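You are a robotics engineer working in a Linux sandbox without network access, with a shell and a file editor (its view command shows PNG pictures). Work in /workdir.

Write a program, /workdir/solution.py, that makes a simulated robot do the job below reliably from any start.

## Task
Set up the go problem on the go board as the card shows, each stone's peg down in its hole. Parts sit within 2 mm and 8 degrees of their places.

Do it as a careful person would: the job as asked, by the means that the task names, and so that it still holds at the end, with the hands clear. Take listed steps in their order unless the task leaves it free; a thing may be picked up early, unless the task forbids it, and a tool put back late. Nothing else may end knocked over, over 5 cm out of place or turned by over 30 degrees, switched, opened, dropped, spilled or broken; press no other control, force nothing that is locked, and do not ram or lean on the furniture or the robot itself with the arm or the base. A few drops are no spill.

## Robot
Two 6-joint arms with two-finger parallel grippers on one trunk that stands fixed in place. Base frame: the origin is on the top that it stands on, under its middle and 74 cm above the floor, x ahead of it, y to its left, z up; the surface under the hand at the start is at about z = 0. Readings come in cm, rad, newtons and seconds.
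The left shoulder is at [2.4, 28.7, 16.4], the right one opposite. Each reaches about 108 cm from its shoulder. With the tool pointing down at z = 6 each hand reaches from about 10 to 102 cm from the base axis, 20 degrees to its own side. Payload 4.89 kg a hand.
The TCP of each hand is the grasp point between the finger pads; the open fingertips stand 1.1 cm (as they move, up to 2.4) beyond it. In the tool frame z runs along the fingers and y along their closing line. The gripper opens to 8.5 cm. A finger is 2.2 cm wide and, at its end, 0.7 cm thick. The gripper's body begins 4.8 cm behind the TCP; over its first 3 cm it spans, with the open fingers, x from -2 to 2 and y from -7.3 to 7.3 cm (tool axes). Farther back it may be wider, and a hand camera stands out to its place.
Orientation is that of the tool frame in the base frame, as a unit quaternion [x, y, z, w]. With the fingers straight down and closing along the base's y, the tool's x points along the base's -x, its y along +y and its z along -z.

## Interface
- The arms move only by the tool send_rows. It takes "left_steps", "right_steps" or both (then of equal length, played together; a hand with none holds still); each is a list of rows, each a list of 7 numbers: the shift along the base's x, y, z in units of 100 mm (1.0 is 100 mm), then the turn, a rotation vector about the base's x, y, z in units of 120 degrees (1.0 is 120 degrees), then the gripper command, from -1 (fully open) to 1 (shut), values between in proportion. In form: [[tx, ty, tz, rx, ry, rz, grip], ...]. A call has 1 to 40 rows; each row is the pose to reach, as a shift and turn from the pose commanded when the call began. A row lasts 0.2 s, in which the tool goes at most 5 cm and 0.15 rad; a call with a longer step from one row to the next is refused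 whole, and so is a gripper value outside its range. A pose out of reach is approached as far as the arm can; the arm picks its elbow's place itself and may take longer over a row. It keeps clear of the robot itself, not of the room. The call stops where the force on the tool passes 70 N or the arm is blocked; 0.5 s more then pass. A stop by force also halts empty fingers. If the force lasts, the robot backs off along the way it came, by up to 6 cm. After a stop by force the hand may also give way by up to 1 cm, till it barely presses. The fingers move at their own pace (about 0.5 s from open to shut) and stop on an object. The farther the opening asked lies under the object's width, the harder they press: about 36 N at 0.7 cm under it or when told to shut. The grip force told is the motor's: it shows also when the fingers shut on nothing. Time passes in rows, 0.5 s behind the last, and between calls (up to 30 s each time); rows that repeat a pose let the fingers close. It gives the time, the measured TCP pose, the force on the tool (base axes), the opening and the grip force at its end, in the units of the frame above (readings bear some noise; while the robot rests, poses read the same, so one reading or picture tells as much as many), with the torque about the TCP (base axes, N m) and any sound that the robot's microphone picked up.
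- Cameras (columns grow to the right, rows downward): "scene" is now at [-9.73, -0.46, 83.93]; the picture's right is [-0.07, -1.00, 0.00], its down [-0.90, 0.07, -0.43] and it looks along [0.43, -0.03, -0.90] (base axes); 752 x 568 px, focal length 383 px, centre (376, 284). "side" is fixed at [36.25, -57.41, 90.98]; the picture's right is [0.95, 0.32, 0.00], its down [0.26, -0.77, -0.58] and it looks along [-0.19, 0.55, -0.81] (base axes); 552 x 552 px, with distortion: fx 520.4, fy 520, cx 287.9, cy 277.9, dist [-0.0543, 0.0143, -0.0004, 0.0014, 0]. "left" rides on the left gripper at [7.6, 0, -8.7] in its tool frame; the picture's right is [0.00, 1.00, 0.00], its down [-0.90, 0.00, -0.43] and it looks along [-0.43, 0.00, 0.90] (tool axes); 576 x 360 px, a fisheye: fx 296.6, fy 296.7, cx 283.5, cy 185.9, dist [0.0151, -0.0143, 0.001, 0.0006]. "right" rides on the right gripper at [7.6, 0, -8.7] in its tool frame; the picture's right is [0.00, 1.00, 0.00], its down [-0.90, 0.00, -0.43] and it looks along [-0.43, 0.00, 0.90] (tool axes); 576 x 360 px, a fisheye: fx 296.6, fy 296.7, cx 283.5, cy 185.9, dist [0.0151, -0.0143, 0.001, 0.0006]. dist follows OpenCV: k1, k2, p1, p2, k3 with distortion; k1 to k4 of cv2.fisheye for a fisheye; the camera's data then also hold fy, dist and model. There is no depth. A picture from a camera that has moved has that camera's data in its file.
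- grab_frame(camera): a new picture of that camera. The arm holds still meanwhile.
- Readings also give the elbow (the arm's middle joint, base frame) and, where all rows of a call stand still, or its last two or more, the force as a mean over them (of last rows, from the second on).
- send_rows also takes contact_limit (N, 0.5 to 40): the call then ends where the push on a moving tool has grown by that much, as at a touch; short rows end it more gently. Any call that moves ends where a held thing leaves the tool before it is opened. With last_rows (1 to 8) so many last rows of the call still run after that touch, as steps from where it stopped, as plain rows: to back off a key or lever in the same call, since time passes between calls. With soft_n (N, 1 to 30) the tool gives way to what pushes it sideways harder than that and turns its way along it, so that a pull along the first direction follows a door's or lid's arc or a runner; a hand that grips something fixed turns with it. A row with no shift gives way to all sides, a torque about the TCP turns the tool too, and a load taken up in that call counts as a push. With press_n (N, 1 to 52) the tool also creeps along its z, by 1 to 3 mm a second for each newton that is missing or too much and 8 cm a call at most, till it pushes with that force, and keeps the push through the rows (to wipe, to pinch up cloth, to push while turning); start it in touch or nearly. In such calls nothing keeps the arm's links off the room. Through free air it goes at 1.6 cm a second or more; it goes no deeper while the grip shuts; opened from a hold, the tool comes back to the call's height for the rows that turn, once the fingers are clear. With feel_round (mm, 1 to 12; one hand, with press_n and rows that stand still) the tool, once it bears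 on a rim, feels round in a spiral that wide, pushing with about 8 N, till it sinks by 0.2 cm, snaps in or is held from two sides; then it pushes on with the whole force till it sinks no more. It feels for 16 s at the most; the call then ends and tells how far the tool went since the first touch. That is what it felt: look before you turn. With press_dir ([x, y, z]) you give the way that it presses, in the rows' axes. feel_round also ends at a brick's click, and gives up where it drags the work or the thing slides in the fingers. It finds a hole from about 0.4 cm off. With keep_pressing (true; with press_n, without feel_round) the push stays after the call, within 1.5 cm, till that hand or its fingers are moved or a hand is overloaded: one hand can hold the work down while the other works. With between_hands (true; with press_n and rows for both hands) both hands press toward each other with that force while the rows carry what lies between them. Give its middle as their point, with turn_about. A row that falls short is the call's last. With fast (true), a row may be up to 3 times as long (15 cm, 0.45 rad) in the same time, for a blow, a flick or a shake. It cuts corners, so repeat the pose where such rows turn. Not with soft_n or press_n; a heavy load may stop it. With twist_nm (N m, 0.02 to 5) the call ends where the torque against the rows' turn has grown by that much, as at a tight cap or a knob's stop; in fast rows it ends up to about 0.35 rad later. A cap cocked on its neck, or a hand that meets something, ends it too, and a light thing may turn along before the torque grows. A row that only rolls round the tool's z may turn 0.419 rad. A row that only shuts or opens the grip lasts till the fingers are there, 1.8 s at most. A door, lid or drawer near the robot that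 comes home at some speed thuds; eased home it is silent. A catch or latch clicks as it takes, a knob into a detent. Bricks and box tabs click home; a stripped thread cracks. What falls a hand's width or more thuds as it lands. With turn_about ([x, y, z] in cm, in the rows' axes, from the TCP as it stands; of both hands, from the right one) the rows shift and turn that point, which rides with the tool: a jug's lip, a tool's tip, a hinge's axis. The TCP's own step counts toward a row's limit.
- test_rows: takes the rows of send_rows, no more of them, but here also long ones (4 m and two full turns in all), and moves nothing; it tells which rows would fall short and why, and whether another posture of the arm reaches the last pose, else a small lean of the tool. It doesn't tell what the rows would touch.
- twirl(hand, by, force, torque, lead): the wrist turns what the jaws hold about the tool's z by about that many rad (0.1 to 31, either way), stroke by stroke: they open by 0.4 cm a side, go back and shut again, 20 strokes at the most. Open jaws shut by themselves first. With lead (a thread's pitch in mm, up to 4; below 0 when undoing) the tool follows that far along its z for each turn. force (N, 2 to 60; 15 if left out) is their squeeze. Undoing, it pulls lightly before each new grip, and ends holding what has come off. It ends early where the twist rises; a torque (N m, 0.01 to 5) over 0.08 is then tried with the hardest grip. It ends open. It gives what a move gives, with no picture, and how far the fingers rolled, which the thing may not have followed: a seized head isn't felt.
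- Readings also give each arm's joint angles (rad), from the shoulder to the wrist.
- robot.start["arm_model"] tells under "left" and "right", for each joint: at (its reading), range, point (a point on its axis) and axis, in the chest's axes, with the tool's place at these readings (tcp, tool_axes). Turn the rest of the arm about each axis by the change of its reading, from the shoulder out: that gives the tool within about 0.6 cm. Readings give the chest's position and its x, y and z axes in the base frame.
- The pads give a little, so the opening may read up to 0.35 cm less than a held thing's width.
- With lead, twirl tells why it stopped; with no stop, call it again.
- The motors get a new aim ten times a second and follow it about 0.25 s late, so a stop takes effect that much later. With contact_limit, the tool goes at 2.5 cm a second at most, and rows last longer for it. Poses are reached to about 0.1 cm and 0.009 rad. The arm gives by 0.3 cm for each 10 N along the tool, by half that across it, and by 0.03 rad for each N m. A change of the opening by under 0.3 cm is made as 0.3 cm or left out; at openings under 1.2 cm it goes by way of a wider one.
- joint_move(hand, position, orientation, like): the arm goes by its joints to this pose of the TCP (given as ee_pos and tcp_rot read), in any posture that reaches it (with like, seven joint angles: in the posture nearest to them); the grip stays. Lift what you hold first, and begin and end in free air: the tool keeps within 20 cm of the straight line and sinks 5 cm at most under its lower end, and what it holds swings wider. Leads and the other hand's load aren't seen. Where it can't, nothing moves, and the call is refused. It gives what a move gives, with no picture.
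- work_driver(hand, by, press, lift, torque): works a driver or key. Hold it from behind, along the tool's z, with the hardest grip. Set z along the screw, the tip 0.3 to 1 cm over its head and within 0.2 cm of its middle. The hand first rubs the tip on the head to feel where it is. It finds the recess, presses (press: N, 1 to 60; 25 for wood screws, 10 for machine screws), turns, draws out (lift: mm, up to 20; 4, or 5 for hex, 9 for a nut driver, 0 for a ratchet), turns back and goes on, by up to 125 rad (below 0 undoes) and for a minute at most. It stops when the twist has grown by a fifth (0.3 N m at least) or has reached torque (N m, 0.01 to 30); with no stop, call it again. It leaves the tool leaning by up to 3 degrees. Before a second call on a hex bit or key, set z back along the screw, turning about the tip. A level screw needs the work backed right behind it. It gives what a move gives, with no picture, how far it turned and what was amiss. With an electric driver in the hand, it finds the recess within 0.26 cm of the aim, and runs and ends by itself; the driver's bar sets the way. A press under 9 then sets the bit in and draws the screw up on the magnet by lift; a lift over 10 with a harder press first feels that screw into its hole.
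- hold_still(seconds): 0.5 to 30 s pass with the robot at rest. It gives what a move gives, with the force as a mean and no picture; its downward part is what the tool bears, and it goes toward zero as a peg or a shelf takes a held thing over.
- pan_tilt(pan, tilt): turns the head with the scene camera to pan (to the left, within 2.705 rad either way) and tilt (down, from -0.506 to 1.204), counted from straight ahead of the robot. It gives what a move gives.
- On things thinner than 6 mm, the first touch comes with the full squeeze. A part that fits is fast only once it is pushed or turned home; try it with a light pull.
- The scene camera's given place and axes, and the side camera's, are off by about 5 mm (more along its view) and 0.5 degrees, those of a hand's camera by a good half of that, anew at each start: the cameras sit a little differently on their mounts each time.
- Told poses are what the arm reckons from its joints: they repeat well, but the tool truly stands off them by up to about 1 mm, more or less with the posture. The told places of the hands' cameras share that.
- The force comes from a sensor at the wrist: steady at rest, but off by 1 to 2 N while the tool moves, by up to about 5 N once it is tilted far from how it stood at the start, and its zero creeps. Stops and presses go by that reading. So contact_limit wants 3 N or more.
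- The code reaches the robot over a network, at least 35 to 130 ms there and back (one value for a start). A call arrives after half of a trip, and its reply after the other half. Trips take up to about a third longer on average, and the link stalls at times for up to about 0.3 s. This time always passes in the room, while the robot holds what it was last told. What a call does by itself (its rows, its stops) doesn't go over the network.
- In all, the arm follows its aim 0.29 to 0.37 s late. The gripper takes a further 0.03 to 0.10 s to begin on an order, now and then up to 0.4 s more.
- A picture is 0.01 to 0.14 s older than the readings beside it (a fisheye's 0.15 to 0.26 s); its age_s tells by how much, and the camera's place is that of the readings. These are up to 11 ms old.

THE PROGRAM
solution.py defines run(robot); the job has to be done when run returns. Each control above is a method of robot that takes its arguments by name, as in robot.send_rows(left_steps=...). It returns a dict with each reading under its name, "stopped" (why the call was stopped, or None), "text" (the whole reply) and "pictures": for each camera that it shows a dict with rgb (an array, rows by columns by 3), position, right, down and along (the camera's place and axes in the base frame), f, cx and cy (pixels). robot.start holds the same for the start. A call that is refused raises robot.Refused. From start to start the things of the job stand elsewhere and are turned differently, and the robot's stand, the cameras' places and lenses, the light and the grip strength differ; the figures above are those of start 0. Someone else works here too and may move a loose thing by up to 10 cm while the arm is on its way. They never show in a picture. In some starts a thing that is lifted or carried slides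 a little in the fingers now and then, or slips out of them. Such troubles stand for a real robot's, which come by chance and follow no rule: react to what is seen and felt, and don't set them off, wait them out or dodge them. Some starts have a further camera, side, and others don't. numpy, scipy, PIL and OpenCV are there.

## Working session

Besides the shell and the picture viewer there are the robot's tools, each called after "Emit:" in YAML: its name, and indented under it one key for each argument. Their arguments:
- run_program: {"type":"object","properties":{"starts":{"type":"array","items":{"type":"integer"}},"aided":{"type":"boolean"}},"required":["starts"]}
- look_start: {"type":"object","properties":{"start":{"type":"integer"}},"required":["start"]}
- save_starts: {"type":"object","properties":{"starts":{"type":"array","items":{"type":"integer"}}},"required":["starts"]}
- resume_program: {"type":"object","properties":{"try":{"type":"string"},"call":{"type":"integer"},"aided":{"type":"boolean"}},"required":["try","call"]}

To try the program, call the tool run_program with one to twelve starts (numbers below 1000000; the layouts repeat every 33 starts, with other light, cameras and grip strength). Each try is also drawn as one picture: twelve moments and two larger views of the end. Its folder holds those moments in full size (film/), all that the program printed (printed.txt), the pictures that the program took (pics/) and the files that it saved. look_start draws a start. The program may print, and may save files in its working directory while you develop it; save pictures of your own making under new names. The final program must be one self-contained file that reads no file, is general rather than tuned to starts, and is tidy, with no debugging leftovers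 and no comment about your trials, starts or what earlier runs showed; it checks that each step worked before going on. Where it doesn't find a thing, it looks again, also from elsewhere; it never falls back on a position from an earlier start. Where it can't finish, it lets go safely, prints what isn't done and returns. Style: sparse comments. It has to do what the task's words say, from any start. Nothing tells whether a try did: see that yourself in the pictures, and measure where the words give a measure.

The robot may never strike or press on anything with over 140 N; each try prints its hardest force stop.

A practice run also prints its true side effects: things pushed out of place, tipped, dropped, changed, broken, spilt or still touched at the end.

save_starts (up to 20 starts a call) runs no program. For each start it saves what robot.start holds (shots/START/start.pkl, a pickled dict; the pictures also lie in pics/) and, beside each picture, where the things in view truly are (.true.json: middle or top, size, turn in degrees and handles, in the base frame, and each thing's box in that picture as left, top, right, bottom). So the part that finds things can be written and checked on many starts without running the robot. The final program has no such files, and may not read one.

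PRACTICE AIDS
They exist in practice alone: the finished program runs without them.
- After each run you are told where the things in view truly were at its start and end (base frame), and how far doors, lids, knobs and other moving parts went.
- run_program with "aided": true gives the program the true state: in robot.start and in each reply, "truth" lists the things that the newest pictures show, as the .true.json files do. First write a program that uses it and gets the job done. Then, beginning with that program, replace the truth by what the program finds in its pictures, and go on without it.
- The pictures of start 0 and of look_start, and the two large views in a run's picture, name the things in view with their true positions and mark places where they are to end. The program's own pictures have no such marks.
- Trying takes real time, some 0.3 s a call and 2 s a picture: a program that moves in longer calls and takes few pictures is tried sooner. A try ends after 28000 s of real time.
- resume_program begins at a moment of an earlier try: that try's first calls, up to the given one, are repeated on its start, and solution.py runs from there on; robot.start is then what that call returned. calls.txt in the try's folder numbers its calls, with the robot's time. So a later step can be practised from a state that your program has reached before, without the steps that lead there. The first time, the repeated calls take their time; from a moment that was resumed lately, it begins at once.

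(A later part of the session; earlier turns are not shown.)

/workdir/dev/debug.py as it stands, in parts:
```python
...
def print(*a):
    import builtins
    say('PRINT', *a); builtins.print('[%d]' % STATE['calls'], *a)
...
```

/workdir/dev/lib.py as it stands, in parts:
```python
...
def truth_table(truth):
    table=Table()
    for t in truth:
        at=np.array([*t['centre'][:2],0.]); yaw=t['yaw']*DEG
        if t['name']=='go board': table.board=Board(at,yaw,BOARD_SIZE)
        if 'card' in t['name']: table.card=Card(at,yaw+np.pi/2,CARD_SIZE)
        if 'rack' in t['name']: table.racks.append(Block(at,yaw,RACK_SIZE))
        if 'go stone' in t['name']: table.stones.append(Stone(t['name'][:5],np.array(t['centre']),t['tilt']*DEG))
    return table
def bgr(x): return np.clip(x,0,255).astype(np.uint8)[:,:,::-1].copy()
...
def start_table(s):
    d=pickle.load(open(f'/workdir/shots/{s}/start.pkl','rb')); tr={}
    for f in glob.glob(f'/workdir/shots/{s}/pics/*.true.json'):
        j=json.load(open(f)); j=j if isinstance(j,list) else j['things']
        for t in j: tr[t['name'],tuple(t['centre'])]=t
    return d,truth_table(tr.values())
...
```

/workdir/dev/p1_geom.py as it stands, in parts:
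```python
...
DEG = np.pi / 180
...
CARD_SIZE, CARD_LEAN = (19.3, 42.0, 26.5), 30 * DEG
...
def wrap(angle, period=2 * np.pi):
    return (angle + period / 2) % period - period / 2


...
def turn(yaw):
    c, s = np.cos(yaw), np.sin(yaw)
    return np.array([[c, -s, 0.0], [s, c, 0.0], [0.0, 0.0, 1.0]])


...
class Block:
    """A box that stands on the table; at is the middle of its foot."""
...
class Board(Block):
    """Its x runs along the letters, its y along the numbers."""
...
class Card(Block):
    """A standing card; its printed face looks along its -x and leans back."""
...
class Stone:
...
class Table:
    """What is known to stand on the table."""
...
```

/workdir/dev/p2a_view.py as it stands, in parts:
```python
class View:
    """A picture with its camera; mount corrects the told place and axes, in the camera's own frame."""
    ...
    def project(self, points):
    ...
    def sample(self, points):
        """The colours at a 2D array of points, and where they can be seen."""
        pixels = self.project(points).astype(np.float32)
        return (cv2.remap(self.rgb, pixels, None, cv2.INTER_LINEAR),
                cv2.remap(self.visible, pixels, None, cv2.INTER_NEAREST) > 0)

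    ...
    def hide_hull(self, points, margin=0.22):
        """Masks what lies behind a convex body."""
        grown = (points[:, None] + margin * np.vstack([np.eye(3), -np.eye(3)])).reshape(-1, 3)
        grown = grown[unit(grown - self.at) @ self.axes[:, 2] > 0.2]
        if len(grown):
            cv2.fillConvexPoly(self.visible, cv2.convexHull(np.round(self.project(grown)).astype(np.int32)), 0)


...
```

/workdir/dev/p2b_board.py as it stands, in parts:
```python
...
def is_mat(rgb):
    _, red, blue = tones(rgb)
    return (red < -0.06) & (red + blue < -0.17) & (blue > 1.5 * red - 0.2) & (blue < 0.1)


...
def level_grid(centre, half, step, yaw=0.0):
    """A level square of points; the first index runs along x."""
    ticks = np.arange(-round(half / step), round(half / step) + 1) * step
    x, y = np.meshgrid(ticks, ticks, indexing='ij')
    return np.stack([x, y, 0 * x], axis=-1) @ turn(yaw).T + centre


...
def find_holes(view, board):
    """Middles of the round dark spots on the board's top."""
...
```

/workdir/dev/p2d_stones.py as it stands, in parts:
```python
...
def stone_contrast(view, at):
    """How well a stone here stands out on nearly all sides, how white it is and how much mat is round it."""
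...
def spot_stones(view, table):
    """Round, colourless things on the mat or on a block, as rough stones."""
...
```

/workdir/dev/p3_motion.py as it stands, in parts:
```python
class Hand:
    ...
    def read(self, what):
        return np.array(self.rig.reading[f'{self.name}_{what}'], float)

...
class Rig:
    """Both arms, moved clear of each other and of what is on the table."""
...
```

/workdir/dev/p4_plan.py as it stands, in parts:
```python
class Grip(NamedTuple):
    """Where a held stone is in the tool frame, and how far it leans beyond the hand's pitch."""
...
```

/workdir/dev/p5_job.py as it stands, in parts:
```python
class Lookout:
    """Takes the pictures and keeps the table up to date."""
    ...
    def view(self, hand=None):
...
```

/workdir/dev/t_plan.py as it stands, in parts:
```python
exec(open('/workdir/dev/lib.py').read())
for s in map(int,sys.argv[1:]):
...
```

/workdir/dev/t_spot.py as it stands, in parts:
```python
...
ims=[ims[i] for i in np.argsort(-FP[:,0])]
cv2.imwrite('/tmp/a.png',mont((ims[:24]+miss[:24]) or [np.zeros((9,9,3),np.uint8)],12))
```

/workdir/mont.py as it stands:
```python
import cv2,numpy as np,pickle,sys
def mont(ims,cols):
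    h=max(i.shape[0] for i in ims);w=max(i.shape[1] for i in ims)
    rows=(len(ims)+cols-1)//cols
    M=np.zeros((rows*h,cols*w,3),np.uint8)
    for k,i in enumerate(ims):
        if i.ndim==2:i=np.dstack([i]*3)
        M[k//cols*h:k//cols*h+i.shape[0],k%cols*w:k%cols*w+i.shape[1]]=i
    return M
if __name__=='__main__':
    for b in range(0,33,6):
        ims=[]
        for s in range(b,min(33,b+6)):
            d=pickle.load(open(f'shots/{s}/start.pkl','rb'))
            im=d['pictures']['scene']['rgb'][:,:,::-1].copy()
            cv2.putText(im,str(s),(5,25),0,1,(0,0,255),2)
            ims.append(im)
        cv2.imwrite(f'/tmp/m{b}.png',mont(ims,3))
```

```bash
cd /workdir && cut -c1-190 runs/010_start0/events.txt | head -190
```

```text
[71/19] prepared 10 2 white [16.61  5.64  1.1 ] t0 y0 cellNone n2
     black [27.71 16.59  1.1 ] t0 y0 cellNone n1
     black [16.54 26.1   1.1 ] t0 y0 cellNone n2
     black [25.24 25.2   1.1 ] t0 y0 cellNone n3
     black [33.48 17.42  1.1 ] t0 y0 cellNone n2
     black [24.64 39.45  1.1 ] t0 y0 cellNone n2
     white [ 14.84 -23.     1.1 ] t0 y0 cellNone n1
     white [ 36.08 -23.26   1.1 ] t0 y0 cellNone n3
     white [ 20.34 -36.81   1.1 ] t0 y0 cellNone n2
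     white [ 24.39 -37.41   1.1 ] t0 y0 cellNone n3
[72/19] measure right white [ 36.08 -23.26   1.1 ] t0 y0 cellNone
[78/21]   fits 0:0.75 49:0.47 180:0.38 90:0.36
[78/21]   is white [ 36.18 -23.26   1.3 ] t0 y0 cellNone 2 truth white [36.2, -23.3, 1.1] t0
[78/21]   plan c0.3 right idle25 y120 p0 off[0.   0.   1.99] h1.0 o3.2 -> (2, 3) y157 p0 o3.2 s0.15
[85/22]   picked at [ 36.16 -23.26   1.3 ] op 2.08
[94/23] PRINT Trying again: the hole is not where it was.
[104/25] measure left black [24.64 39.45  1.1 ] t0 y0 cellNone
[130/27]   fits 0:0.52 49:0.39 180:0.30 90:0.29
[130/27]   is black [24.71 39.35  1.3 ] t0 y0 cellNone 2 truth black [24.7, 39.3, 1.1] t0
[130/27]   plan c1.6 left idle25 y172 p-14 off[0.55 0.   1.99] h1.0 o3.2 -> (1, 1) y30 p-14 o3.2 s0.27
[137/28]   picked at [24.69 39.37  1.3 ] op 2.08
[140/29]   held [25.32  6.52  7.65] truth black [25.5, 6.6, 7.4] t0 op 2.08
[143/29]   stop stopped in row 7 (left hand): the force on the tool changed by as much as was asked; the commanded pose now lies on the row's line, as far along as the tool got {}
[143/29]   peck [ 0.1  -0.2   0.91] F [ 0.02 -0.36  0.5 ]
[146/29]   stop stopped in row 6 (left hand): the force on the tool changed by as much as was asked; the commanded pose now lies on the row's line, as far along as the tool got {}
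[146/29]   peck [ 0.22 -0.03  0.89] F [-0.15 -0.26  0.7 ]
[149/29]   peck [-0.22  0.02  0.24] F [ 0.86 -0.5   0.  ]
[152/30]   left black [25.25  6.63  3.22] t0 y0 cell(1, 1) truth black [25.3, 6.6, 3.0] t0
[152/30] measure left white [16.5   5.93  1.1 ] t0 y0 cellNone
[158/32]   fits 0:0.75 49:0.49 180:0.41 90:0.35
[158/32]   is white [16.48  5.85  1.3 ] t0 y0 cellNone 2 truth white [16.5, 5.9, 1.1] t0
[158/32]   plan c0.4 left idle25 y-14 p0 off[0.   0.   1.99] h1.0 o3.2 -> (2, 3) y-74 p0 o3.2 s0.15
[165/33]   picked at [16.5   5.85  1.3 ] op 2.08
[174/34] PRINT Trying again: the hole is not where it was.
[180/36] measure left black [33.48 17.42  1.1 ] t0 y0 cellNone
[186/38]   fits 0:0.55 49:0.40 180:0.36 90:0.28
[186/38]   is black [33.51 17.56  1.3 ] t0 y0 cellNone 2 truth black [33.5, 17.6, 1.1] t0
[186/38]   plan c0.3 left idle25 y60 p0 off[0.   0.   1.99] h1.0 o3.2 -> (1, 3) y45 p0 o3.2 s0.15
[193/39]   picked at [33.51 17.56  1.3 ] op 2.08
[202/40] PRINT Trying again: the hole is not where it was.
[208/42] measure left black [27.51 16.77  1.1 ] t0 y0 cellNone
[214/44]   fits 0:0.60 49:0.41 180:0.36 90:0.30
[214/44]   is black [27.49 16.57  1.3 ] t0 y0 cellNone 2 truth black [27.5, 16.6, 1.1] t0
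[214/44]   plan c0.3 left idle25 y-59 p0 off[0.   0.   1.99] h1.0 o3.2 -> (1, 3) y-67 p0 o3.2 s0.15
[221/45]   picked at [27.51 16.55  1.3 ] op 2.08
[224/46]   held [30.62  6.5   7.69] truth black [30.7, 6.5, 7.4] t0 op 2.08
[227/46]   peck [-0.03 -0.03  0.16] F [-1.52  1.29 -0.1 ]
[230/47]   left black [30.83  6.6   3.21] t0 y0 cell(1, 3) truth black [30.8, 6.7, 3.0] t0
[232/47] measure right white [ 24.39 -37.41   1.1 ] t0 y0 cellNone
[272/47] PRINT Trying again: the right camera cannot see [ 24. -37.].
[278/49] measure right white [ 14.84 -23.     1.1 ] t0 y0 cellNone
[284/51]   fits 0:0.70 49:0.42 180:0.34 90:0.34
[284/51]   is white [ 14.79 -22.74   1.3 ] t0 y0 cellNone 2 truth white [14.8, -22.8, 1.1] t0
[284/51]   plan c1.1 right idle25 y75 p7 off[0.3  0.   2.19] h0.8 o3.2 -> (1, 5) y127 p7 o3.2 s0.12
[291/52]   picked at [ 14.79 -22.72   1.3 ] op 2.08
[300/53] PRINT Trying again: the hole is not where it was.
[309/55] measure left black [25.21 25.4   1.1 ] t0 y0 cellNone
[315/57]   fits 0:0.57 49:0.45 180:0.39 90:0.34
[315/57]   is black [25.03 25.22  1.3 ] t0 y0 cellNone 2 truth black [25.0, 25.2, 1.1] t0
[315/57]   plan c1.4 left idle25 y7 p7 off[-0.55  0.    1.99] h1.0 o3.2 -> (3, 2) y75 p7 o3.2 s0.21
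[322/58]   picked at [25.05 25.22  1.3 ] op 2.08
[331/59] PRINT Trying again: the hole is not where it was.
[339/61] measure right white [ 20.34 -36.81   1.1 ] t0 y0 cellNone
[346/63]   fits 0:0.59 49:0.31 180:0.26 90:0.24
[346/63]   is white [ 20.47 -36.8    1.3 ] t0 y0 cellNone 2 truth white [20.5, -36.8, 1.1] t0
[346/63]   plan c1.8 right idle25 y210 p-21 off[0.3  0.   2.19] h0.8 o3.2 -> (1, 5) y-44 p-21 o3.2 s0.22
[353/64]   picked at [ 20.41 -36.8    1.3 ] op 2.08
[356/65]   held [36.31  6.51  7.75] truth white [36.2, 6.6, 7.5] t0 op 2.08
[359/65]   stop stopped in row 8 (right hand): the force on the tool changed by as much as was asked; the commanded pose now lies on the row's line, as far along as the tool got {}
[359/65]   peck [0.06 0.   0.69] F [ 2.61 -0.23  0.8 ]
[362/65]   stop stopped in row 7 (right hand): the force on the tool changed by as much as was asked; the commanded pose now lies on the row's line, as far along as the tool got {}
[362/65]   peck [ 0.17 -0.02  0.62] F [ 1.91 -0.08  0.5 ]
[365/65]   stop stopped in row 6 (right hand): the force on the tool changed by as much as was asked; the commanded pose now lies on the row's line, as far along as the tool got {}
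[365/65]   peck [-0.29  0.02  0.94] F [ 0.7  -0.57  1.1 ]
[368/65]   stop stopped in row 6 (right hand): the force on the tool changed by as much as was asked; the commanded pose now lies on the row's line, as far along as the tool got {}
[368/65]   peck [0.45 0.06 0.86] F [ 1.27 -1.    0.6 ]
[371/65]   stop stopped in row 6 (right hand): the force on the tool changed by as much as was asked; the commanded pose now lies on the row's line, as far along as the tool got {}
[371/65]   peck [-0.41 -0.02  0.92] F [ 1.48 -0.36  1.1 ]
[374/65]   stop stopped in row 6 (right hand): the force on the tool changed by as much as was asked; the commanded pose now lies on the row's line, as far along as the tool got {}
[374/65]   peck [0.13 0.06 0.65] F [ 2.4  -1.43 -0.2 ]
[377/65]   stop stopped in row 6 (right hand): the force on the tool changed by as much as was asked; the commanded pose now lies on the row's line, as far along as the tool got {}
[377/65]   peck [-0.1  -0.11  0.9 ] F [ 1.48 -0.5   0.8 ]
[383/65]   peck [ 41.47 -21.77  -1.84] F [ 0.13 -1.13 -0.8 ]
[385/65] PRINT Trying again: the peg does not find the hole.
[393/67] measure left black [16.72 26.06  1.1 ] t0 y0 cellNone
[438/68] PRINT Trying again: the arm fell short.
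[446/70] measure right white [ 49.87 -52.09   1.1 ] t0 y0 cellNone
[452/72]   fits 0:0.75 49:0.48 180:0.39 90:0.36
[452/72]   is white [ 49.98 -52.01   1.3 ] t0 y0 cellNone 2 truth white [50.0, -52.0, 1.1] t0
[452/72]   plan c0.3 right idle25 y90 p0 off[0.   0.   1.99] h1.0 o3.2 -> (1, 5) y165 p0 o3.2 s0.15
[457/73]   peck [ 51.35 -32.24  -2.06] F [ 0.77 -1.07 -0.1 ]
[459/73]   picked at [ 49.96 -52.01   1.3 ] op 2.08
[462/74]   held [36.39  6.7   7.74] truth white [36.4, 6.7, 7.5] t0 op 2.08
[465/74]   peck [0.03 0.   0.17] F [ 0.17 -0.26  0.3 ]
[468/75]   left white [36.43  6.68  3.25] t0 y0 cell(1, 5) truth white [36.4, 6.6, 3.0] t0
[471/75] measure left black [42.06 52.08  1.1 ] t0 y0 cellNone
[477/77]   fits 0:0.65 49:0.48 180:0.44 90:0.36
[477/77]   is black [41.96 52.06  1.3 ] t0 y0 cellNone 2 truth black [41.9, 52.1, 1.1] t0
[477/77]   plan c0.3 left idle25 y-89 p0 off[0.   0.   1.99] h1.0 o3.2 -> (3, 2) y187 p0 o3.2 s0.15
[484/78]   picked at [41.96 52.04  1.3 ] op 2.08
[487/79]   held [27.99  0.99  7.71] truth black [28.1, 1.0, 7.5] t0 op 2.08
[490/79]   stop stopped in row 8 (left hand): the force on the tool changed by as much as was asked; the commanded pose now lies on the row's line, as far along as the tool got {}
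[490/79]   peck [0.05 0.01 0.59] F [ 1.35 -0.48 -0.3 ]
[493/79]   stop stopped in row 7 (left hand): the force on the tool changed by as much as was asked; the commanded pose now lies on the row's line, as far along as the tool got {}
[493/79]   peck [0.15 0.   0.57] F [ 0.88 -0.22 -1.1 ]
[496/79]   stop stopped in row 6 (left hand): the force on the tool changed by as much as was asked; the commanded pose now lies on the row's line, as far along as the tool got {}
[496/79]   peck [-0.22  0.01  0.85] F [ 0.52  0.13 -0.1 ]
[499/79]   stop stopped in row 6 (left hand): the force on the tool changed by as much as was asked; the commanded pose now lies on the row's line, as far along as the tool got {}
[499/79]   peck [0.43 0.02 0.86] F [0.58 0.53 0.  ]
[502/79]   stop stopped in row 6 (left hand): the force on the tool changed by as much as was asked; the commanded pose now lies on the row's line, as far along as the tool got {}
[502/79]   peck [-0.42 -0.05  0.86] F [0.6  0.73 0.  ]
[505/79]   stop stopped in row 6 (left hand): the force on the tool changed by as much as was asked; the commanded pose now lies on the row's line, as far along as the tool got {}
[505/79]   peck [-0.05  0.18  0.78] F [ 0.38 -0.15 -0.3 ]
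[508/79]   stop stopped in row 7 (left hand): the force on the tool changed by as much as was asked; the commanded pose now lies on the row's line, as far along as the tool got {}
[508/79]   peck [ 0.05 -0.09  0.58] F [ 1.55  1.   -1.4 ]
[514/79]   peck [-20.66 -48.75  -1.85] F [ 0.75  0.3  -0.9 ]
[516/79] PRINT Trying again: the peg does not find the hole.
[525/81] measure right black [  3.74 -16.84   1.1 ] t0 y0 cellNone
[528/82] PRINT Trying again: the stone is no longer there.
[534/84] measure right white [ 50.05 -37.74   1.1 ] t0 y0 cellNone
[540/86]   fits 0:0.70 49:0.43 180:0.35 90:0.34
[540/86]   is white [ 50.   -37.84   1.3 ] t0 y0 cellNone 2 truth white [50.0, -37.8, 1.1] t0
[540/86]   plan c0.3 right idle25 y225 p0 off[0.   0.   1.99] h1.0 o3.2 -> (3, 3) y-74 p0 o3.2 s0.15
[545/87]   peck [-16.53  41.37  -1.94] F [ 0.65  0.32 -0.3 ]
[547/87]   picked at [ 49.96 -37.86   1.3 ] op 2.08
[554/88]   peck [-14.71  55.42  -1.93] F [-0.36  0.35  0.5 ]
[556/88] PRINT Trying again: the hole is not where it was.
[564/90] measure left white [45.88 42.    1.1 ] t0 y0 cellNone
[570/92]   fits 0:0.73 49:0.46 180:0.37 90:0.33
[570/92]   is white [45.9  42.05  1.3 ] t0 y0 cellNone 2 truth white [45.9, 42.0, 1.1] t0
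[570/92]   plan c0.3 left idle25 y135 p0 off[0.   0.   1.99] h1.0 o3.2 -> (3, 3) y75 p0 o3.2 s0.15
[575/93]   peck [-23.2  -38.33  -1.88] F [ 0.97  0.47 -0.3 ]
[577/93]   picked at [45.88 42.05  1.3 ] op 2.08
[580/94]   held [30.87  1.07  7.72] truth white [30.9, 1.1, 7.4] t0 op 2.08
[583/94]   peck [ 0.02 -0.04  0.17] F [-0.47  0.6  -0.4 ]
[586/95]   left white [30.84  1.03  3.18] t0 y0 cell(3, 3) truth white [30.8, 1.1, 3.0] t0
[588/95] measure right white [ 41.87 -44.27   1.1 ] t0 y0 cellNone
[594/97]   fits 0:0.75 49:0.50 180:0.39 90:0.36
[594/97]   is white [ 41.95 -44.06   1.3 ] t0 y0 cellNone 2 truth white [42.0, -44.1, 1.1] t0
[594/97]   plan c0.3 right idle25 y90 p0 off[0.   0.   1.99] h1.0 o3.2 -> (6, 1) y157 p0 o3.2 s0.15
[601/98]   picked at [ 41.93 -44.04   1.3 ] op 2.08
[610/99] PRINT Trying again: the hole is not where it was.
[619/101] measure left black [45.84 31.89  1.1 ] t0 y0 cellNone
[625/103]   fits 0:0.57 49:0.42 180:0.34 90:0.32
[625/103]   is black [45.92 32.07  1.3 ] t0 y0 cellNone 2 truth black [45.9, 32.1, 1.1] t0
[625/103]   plan c0.4 left idle25 y120 p0 off[0.   0.   1.99] h1.0 o3.2 -> (2, 1) y90 p0 o3.2 s0.15
[632/104]   picked at [45.9  32.07  1.3 ] op 2.08
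[635/105]   held [25.22  3.84  7.75] truth black [25.2, 3.8, 7.5] t0 op 2.08
[638/105]   peck [ 0.05 -0.01  0.22] F [-0.6  1.2 -0.8]
[641/106]   left black [25.22  3.81  3.16] t0 y0 cell(2, 1) truth black [25.3, 3.9, 3.0] t0
[643/106] measure right white [ 24.21 -37.6    1.1 ] t0 y0 cellNone
[671/108]   fits 0:0.70 49:0.38 180:0.35 90:0.32
[671/108]   is white [ 24.45 -37.39   1.3 ] t0 y0 cellNone 2 truth white [24.5, -37.4, 1.1] t0
[671/108]   plan c1.3 right idle25 y225 p-14 off[0.   0.   2.19] h0.8 o3.2 -> (6, 1) y-37 p-14 o3.2 s0.21
[678/109]   picked at [ 24.43 -37.39   1.3 ] op 2.04
[681/110]   held [25.32 -7.34  7.66] truth white [25.3, -7.3, 7.4] t0 op 2.04
[684/110]   stop stopped in row 8 (right hand): the force on the tool changed by as much as was asked; the commanded pose now lies on the row's line, as far along as the tool got {}
[684/110]   peck [ 0.06 -0.01  0.63] F [ 2.35 -1.11 -0.3 ]
[687/110]   stop stopped in row 7 (right hand): the force on the tool changed by as much as was asked; the commanded pose now lies on the row's line, as far along as the tool got {}
[687/110]   peck [0.1  0.04 0.64] F [ 1.1  -0.79  0.3 ]
[690/110]   stop stopped in row 6 (right hand): the force on the tool changed by as much as was asked; the commanded pose now lies on the row's line, as far along as the tool got {}
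[690/110]   peck [-0.21  0.02  0.85] F [1.06 0.43 1.1 ]
[693/110]   stop stopped in row 6 (right hand): the force on the tool changed by as much as was asked; the commanded pose now lies on the row's line, as far along as the tool got {}
[693/110]   peck [ 0.43 -0.04  0.88] F [0.5 0.  0.7]
[696/110]   stop stopped in row 6 (right hand): the force on the tool changed by as much as was asked; the commanded pose now lies on the row's line, as far along as the tool got {}
[696/110]   peck [-0.42 -0.02  0.91] F [ 1.18 -0.23  0.9 ]
[699/110]   stop stopped in row 6 (right hand): the force on the tool changed by as much as was asked; the commanded pose now lies on the row's line, as far along as the tool got {}
[699/110]   peck [0.02 0.19 0.84] F [ 1.01 -1.5   0.3 ]
[702/110]   stop stopped in row 7 (right hand): the force on the tool changed by as much as was asked; the commanded pose now lies on the row's line, as far along as the tool got {}
[702/110]   peck [ 0.03 -0.06  0.7 ] F [2.52 0.15 0.9 ]
[708/110]   peck [38.76 -8.98 -1.87] F [ 0.58 -0.94 -0.6 ]
[710/110] PRINT Trying again: the peg does not find the hole.
[718/112] measure left black [16.72 26.06  1.1 ] t0 y0 cellNone
[763/113] PRINT Trying again: the arm fell short.
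[769/115] measure left black [71.08 47.25  1.1 ] t0 y0 cellNone
[771/115]   stop stopped in row 19 (left hand): the force on the tool passed its limit at 70 N (the readings are from after the stop); the commanded pose is now the measured one {}
[771/115] PRINT Trying again: stopped in row 19 (left hand): the force on the tool passed its limit at 70 N (the readings are from after the stop); the commanded pose is now the measured one
[773/115]   stop stopped in row 3 (left hand): the force on the tool passed its limit at 70 N (the readings are from after the stop); the commanded pose is now the measured one {}
[778/116] measure right black [ 41.9  -63.87   1.1 ] t0 y0 cellNone
[781/117] PRINT Trying again: the stone is no longer there.
[787/119] measure right black [ 68.99 -65.57   1.1 ] t0 y0 cellNone
[789/119]   stop stopped in row 22 (right hand): the force on the tool passed its limit at 70 N (the readings are from after the stop); the commanded pose is now the measured one {}
[789/119] PRINT Trying again: stopped in row 22 (right hand): the force on the tool passed its limit at 70 N (the readings are from after the stop); the commanded pose is now the measured on
[791/119]   stop stopped in row 4 (right hand): the force on the tool passed its limit at 70 N (the readings are from after the stop); the commanded pose is now the measured one {}
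[794/120] measure right black [ 53.  -37.8   1.1] t0 y0 cellNone
[797/121] PRINT Trying again: the stone is no longer there.
[803/123] measure right black [  8.23 -24.88   1.1 ] t0 y0 cellNone
[806/124] PRINT Trying again: the stone is no longer there.
[814/126] measure left black [ 3.68 12.54  1.1 ] t0 y0 cellNone
[817/127] PRINT Trying again: the stone is no longer there.
```

```bash
cd /workdir && ls runs/010_start0 | head; sed -n '86,96p;236,246p' runs/010_start0/calls.txt | cut -c1-260; ls -l --time-style=full-iso runs/010_start0/pics | sed -n '2p;20p;100p;300p;500p' | cut -c30-; uptime
cat >> dev/lib.py <<'E'
def load(run):
    return pickle.load(open(glob.glob(f'/workdir/runs/{run}*/log.pkl')[0],'rb'))
def replay(D,k):
    """Lookout, hand and view as they were at picture k"""
    l=D['log'][k]; T=Table()
    bl=l['table']['blocks']
    if bl: T.board=Board(*bl[0]); T.racks=[Block(*b) for b in bl[1:]]
    if l['table']['card']: T.card=Card(*l['table']['card'],CARD_SIZE)
    T.stones=[Stone(**{k:v for k,v in s.items() if k in Stone.__dataclass_fields__}) for s in l['table']['stones']]
    class R:
        start={**D['start'],**l['read']}
        @staticmethod
        def grab_frame(camera): return dict(pictures={camera:l['pic']})
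    rig=Rig(R,T); lo=Lookout(rig); h=next((h for h in rig.hands if h.name==l['cam']),None)
    if h: h.mount=l['mount']; h.grip=l['grip'] and Grip(*l['grip'])
    return lo,h,lo.view(h)
def shown(v):
    im=bgr(v.picture['rgb']); im[v.visible==0]=(im[v.visible==0]*.7+[0,0,60]).astype(np.uint8); return im
def mark(im,v,p,c=(0,0,255),r=8): cv2.circle(im,tuple(int(round(x)) for x in v.project(np.array(p,float))),r,c,1)
E
cat > dev/dbg7.py <<'E'
exec(open('/workdir/dev/lib.py').read())
D=load('010'); ims=[]
for k in (22,33,39,28):
    lo,h,v=replay(D,k); im=shown(v)
    for p in find_holes(v,lo.table.board): mark(im,v,p,(255,0,0))
    ims.append(im)
seen=[]
for k in range(19,135):
    lo,h,v=replay(D,k); v.hide_hull(lo.table.card.face_points,.6)
    tr=[np.array(t['centre']) for t in D['log'][k]['truth'] if 'go stone' in t['name']]
    bad=[s for s in spot_stones(v,lo.table) if min([np.linalg.norm(s.at-t) for t in tr],default=9)>2]
    if bad:
        print(k,[(s.colour,s.at,np.round(stone_contrast(v,s.at),2)) for s in bad])
        im=shown(v)
        for s in bad: mark(im,v,s.at,(0,255,255),14)
        ims.append(im)
cv2.imwrite('/tmp/a.png',mont(ims[:12],3))
E
python3 dev/dbg7.py
```

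```text
calls.txt
events.txt
film
film.png
log.pkl
pics
printed.txt
solution.py
86 100.3 s test_rows
87 103.0 s send_rows
88 103.0 s grab_frame
89 103.4 s test_rows
90 107.6 s send_rows
91 108.6 s send_rows
92 111.4 s send_rows
93 112.6 s send_rows
94 114.4 s send_rows
95 114.5 s test_rows
96 116.5 s send_rows
236 287.5 s test_rows
237 287.6 s test_rows
238 287.7 s test_rows
239 287.8 s test_rows
240 287.9 s test_rows
241 288.0 s test_rows
242 288.1 s test_rows
243 288.2 s test_rows
244 288.4 s test_rows
245 288.5 s test_rows
246 288.6 s test_rows
66 1970-01-01 00:00:00.000000000 +0000 000_left.json
61 1970-01-01 00:00:00.000000000 +0000 025_left.json
72 1970-01-01 00:00:00.000000000 +0000 1098_right.json
70 1970-01-01 00:00:00.000000000 +0000 1574_right.json
74 1970-01-01 00:00:00.000000000 +0000 818_left.json
 11:12:20 up  2:42,  0 users,  load average: 0.00, 0.00, 0.00
34 [('black', array([71.08, 47.25,  1.1 ]), array([ 0.57, -1.94,  0.4 ]))]
53 [('black', array([ 19.57, -29.23,   1.1 ]), array([ 0.74, -1.09,  0.4 ])), ('white', array([ 24.31, -32.9 ,   3.5 ]), array([0.81, 0.59, 0.  ]))]
54 [('black', array([  3.12, -17.35,   1.1 ]), array([ 0.57, -1.61,  0.8 ]))]
58 [('black', array([17.06, 15.56,  1.1 ]), array([ 1.05, -2.33,  0.8 ]))]
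66 [('black', array([ 40.85, -35.05,   1.1 ]), array([ 0.74, -1.62,  0.8 ]))]
68 [('white', array([29.55,  0.46,  3.88]), array([1.1 , 0.16, 0.  ])), ('black', array([27.6 ,  3.76,  3.88]), array([ 1.5 , -0.42,  0.  ]))]
79 [('black', array([47.36, 25.73,  1.1 ]), array([ 0.71, -1.66,  0.8 ]))]
80 [('black', array([  3.74, -16.84,   1.1 ]), array([ 0.81, -1.67,  0.8 ]))]
82 [('black', array([35.34, -7.1 ,  3.9 ]), array([ 1.57, -0.77,  0.  ]))]
99 [('black', array([ 16.27, -35.97,   1.1 ]), array([ 0.57, -1.17,  0.8 ]))]
100 [('black', array([  8.23, -24.88,   1.1 ]), array([ 0.76, -1.71,  0.8 ]))]
110 [('black', array([ 41.9 , -63.87,   1.1 ]), array([ 0.67, -1.54,  0.8 ]))]
113 [('black', array([27.6 ,  3.64,  3.87]), array([ 1.12, -0.21,  0.  ]))]
114 [('black', array([ 48.15, -30.9 ,   1.1 ]), array([ 0.78, -1.65,  0.8 ]))]
115 [('black', array([ 53. , -37.8,   1.1]), array([ 0.59, -1.12,  0.8 ]))]
117 [('black', array([ 68.99, -65.57,   1.1 ]), array([ 0.71, -2.09,  0.8 ]))]
124 [('black', array([ 3.68, 12.54,  1.1 ]), array([ 1.56, -1.57,  1.  ])), ('black', array([13.13,  5.49,  1.1 ]), array([ 0.81, -1.8 ,  0.8 ]))]
127 [('white', array([30.49,  3.78,  3.88]), array([0.74, 0.08, 0.  ])), ('black', array([27.04,  4.38,  3.88]), array([ 0.69, -0.02,  0.  ]))]
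133 [('black', array([ 64.08, -53.32,   1.1 ]), array([ 0.75, -1.89,  0.8 ]))]
```

View /tmp/a.png

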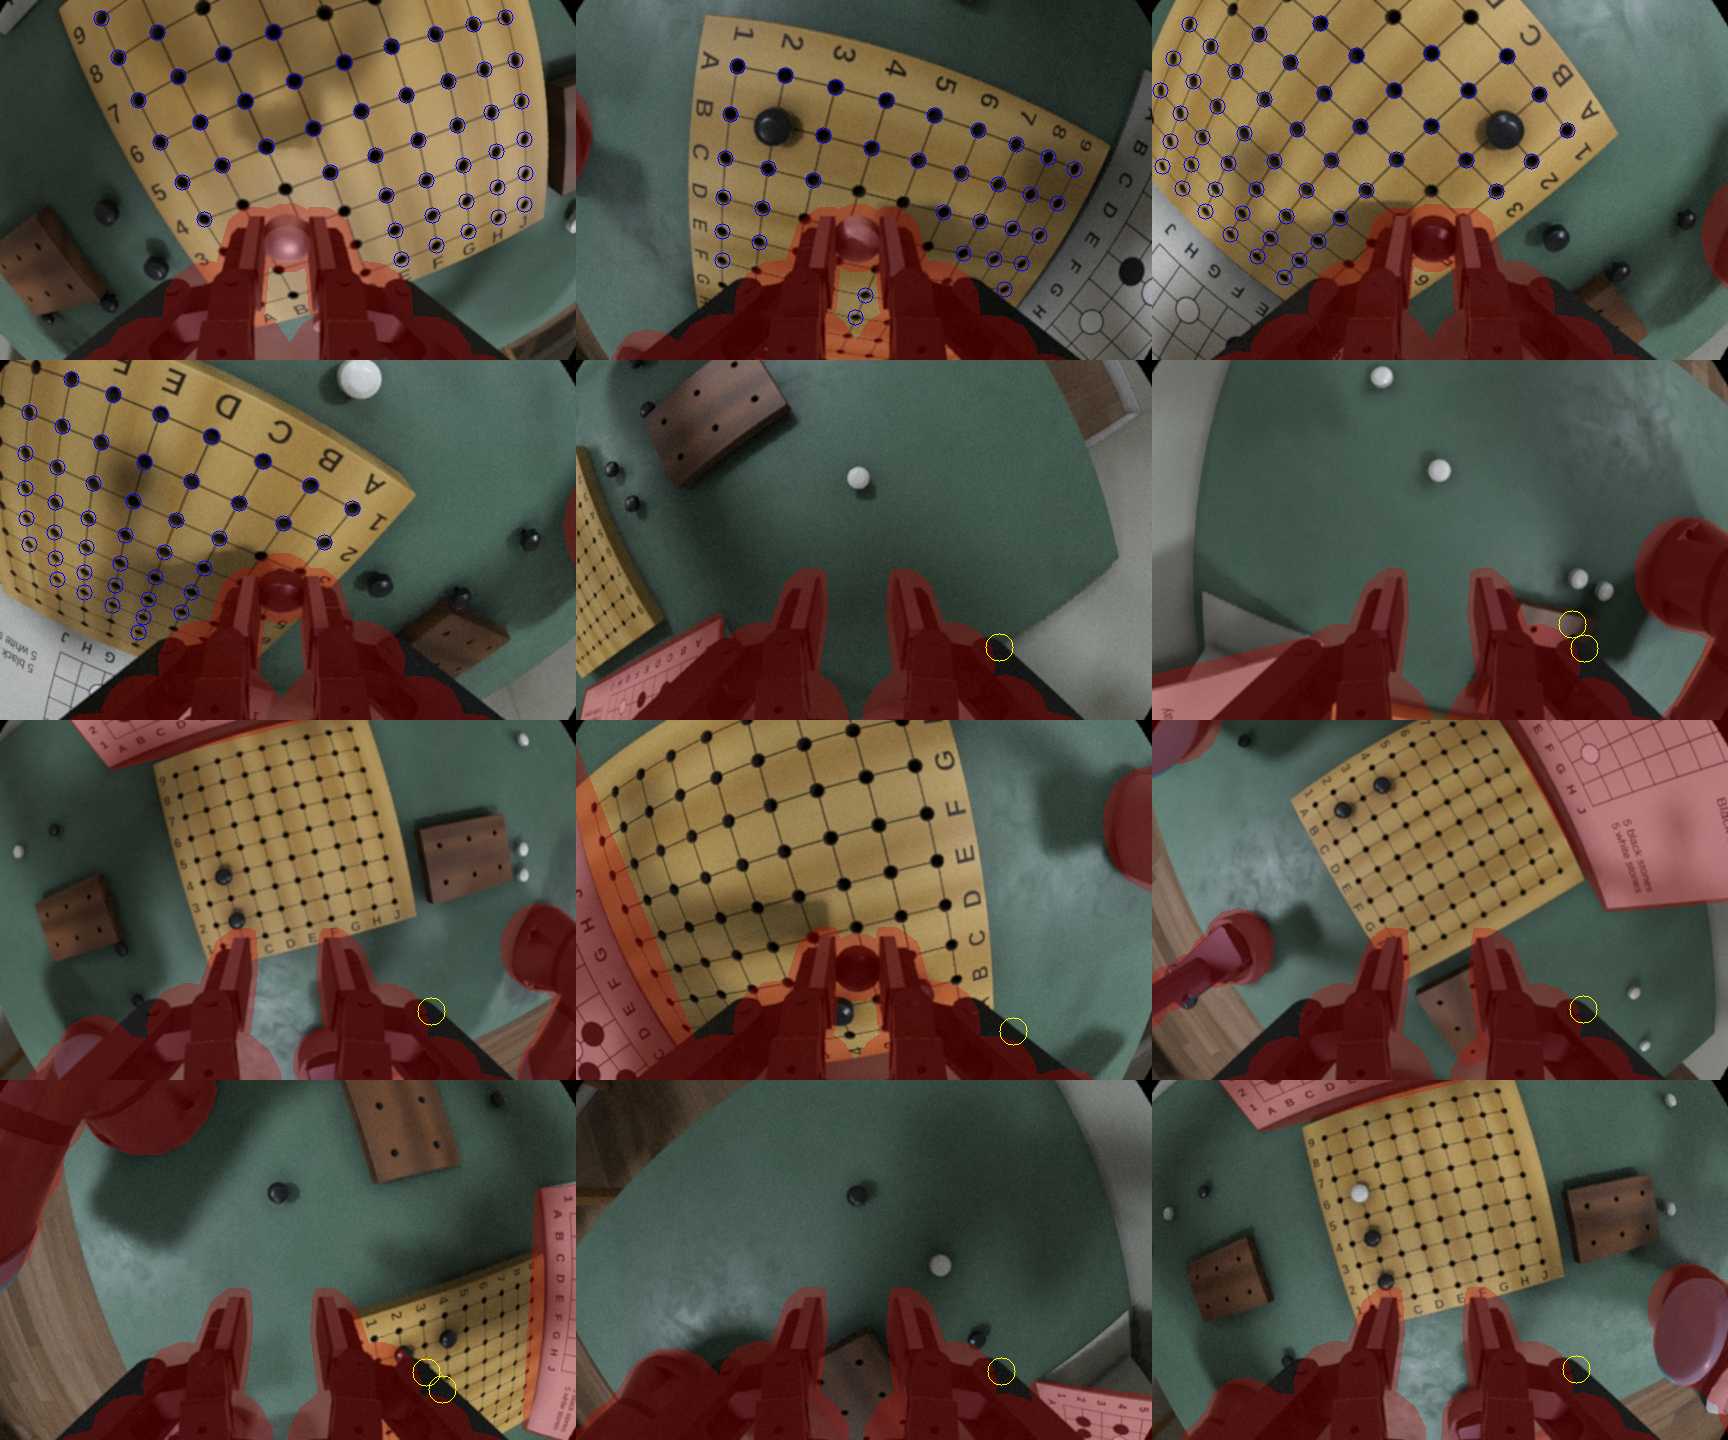

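```bash
cd /workdir && cat > dev/dbg8.py <<'E'
exec(open('/workdir/dev/lib.py').read())
ims=[]
for s in range(33):
    d,T=start_table(s)
    v=View(d['pictures']['scene']); g=level_grid(np.array([35.,0,0]),95,.7)
    rgb,seen=v.sample(g); m=(is_mat(rgb)&seen).astype(np.uint8)
    m=cv2.morphologyEx(m,cv2.MORPH_OPEN,np.ones((5,5),np.uint8))
    n,lab,st,_=cv2.connectedComponentsWithStats(m); keep=np.isin(lab,[i for i in range(1,n) if st[i,4]>300])
    P=g[keep][:,:2].astype(np.float32); (cx,cy),(a,b),ang=cv2.minAreaRect(P)
    yaw=wrap(ang*DEG,np.pi/2); Q=(P@turn(yaw)[:2,:2])
    print(s,'yaw %.0f x %.0f..%.0f y %.0f..%.0f'%(yaw/DEG,Q[:,0].min(),Q[:,0].max(),Q[:,1].min(),Q[:,1].max()),'card',T.card and '%.0f back %.0f'%(T.card.yaw/DEG,(T.card.at@turn(yaw))[0]+9.65),end=' | ' if s%2==0 else '\n')
    if s%3==0: ims.append(bgr(rgb[::-1,::-1]))
cv2.imwrite('/tmp/a.png',mont(ims,6))
E
python3 dev/dbg8.py
```

```text
0 yaw 0 x -8..73 y -72..69 card -1 back 70 | 1 yaw 0 x -8..71 y -74..66 card 5 back 69
2 yaw 0 x -8..71 y -64..76 card 0 back 69 | 3 yaw 0 x -8..71 y -74..64 card -1 back 70
4 yaw 0 x -8..71 y -64..76 card -2 back 69 | 5 yaw 0 x -7..72 y -74..64 card 0 back 70
6 yaw 0 x -7..72 y -64..74 card 1 back 70 | 7 yaw 0 x -8..72 y -68..71 card -1 back 69
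8 yaw 0 x -14..66 y -74..66 card 3 back 63 | 9 yaw 0 x -8..71 y -74..64 card 0 back 70
10 yaw -0 x -8..73 y -66..75 card 0 back 70 | 11 yaw -0 x -8..70 y -65..73 card 0 back 70
12 yaw -0 x -8..73 y -66..74 card 0 back 70 | 13 yaw -0 x -8..71 y -85..55 card 0 back 70
14 yaw 0 x -7..73 y -64..76 card 1 back 69 | 15 yaw 0 x -8..72 y -64..76 card 0 back 69
16 yaw 0 x -7..71 y -64..74 card 0 back 69 | 17 yaw 0 x -8..71 y -74..64 card 1 back 70
18 yaw 0 x -9..69 y -74..64 card 1 back 66 | 19 yaw 0 x -8..72 y -64..76 card -10 back 65
20 yaw -0 x -7..74 y -74..67 card 0 back 70 | 21 yaw 0 x -7..72 y -63..75 card 0 back 70
22 yaw 0 x -8..71 y -75..64 card 0 back 70 | 23 yaw -0 x -13..68 y -67..76 card -1 back 65
24 yaw 0 x -7..74 y -71..69 card 0 back 70 | 25 yaw -0 x -13..67 y -70..71 card 1 back 64
26 yaw 0 x -7..73 y -74..65 card 0 back 70 | 27 yaw -0 x -8..73 y -69..72 card 5 back 66
28 yaw 0 x -8..71 y -65..74 card 0 back 70 | 29 yaw 0 x -8..73 y -76..65 card None
30 yaw 1 x -7..74 y -77..64 card 0 back 70 | 31 yaw 0 x -8..70 y -63..74 card 0 back 69
32 yaw 0 x -8..72 y -64..75 card 0 back 66 | 
```

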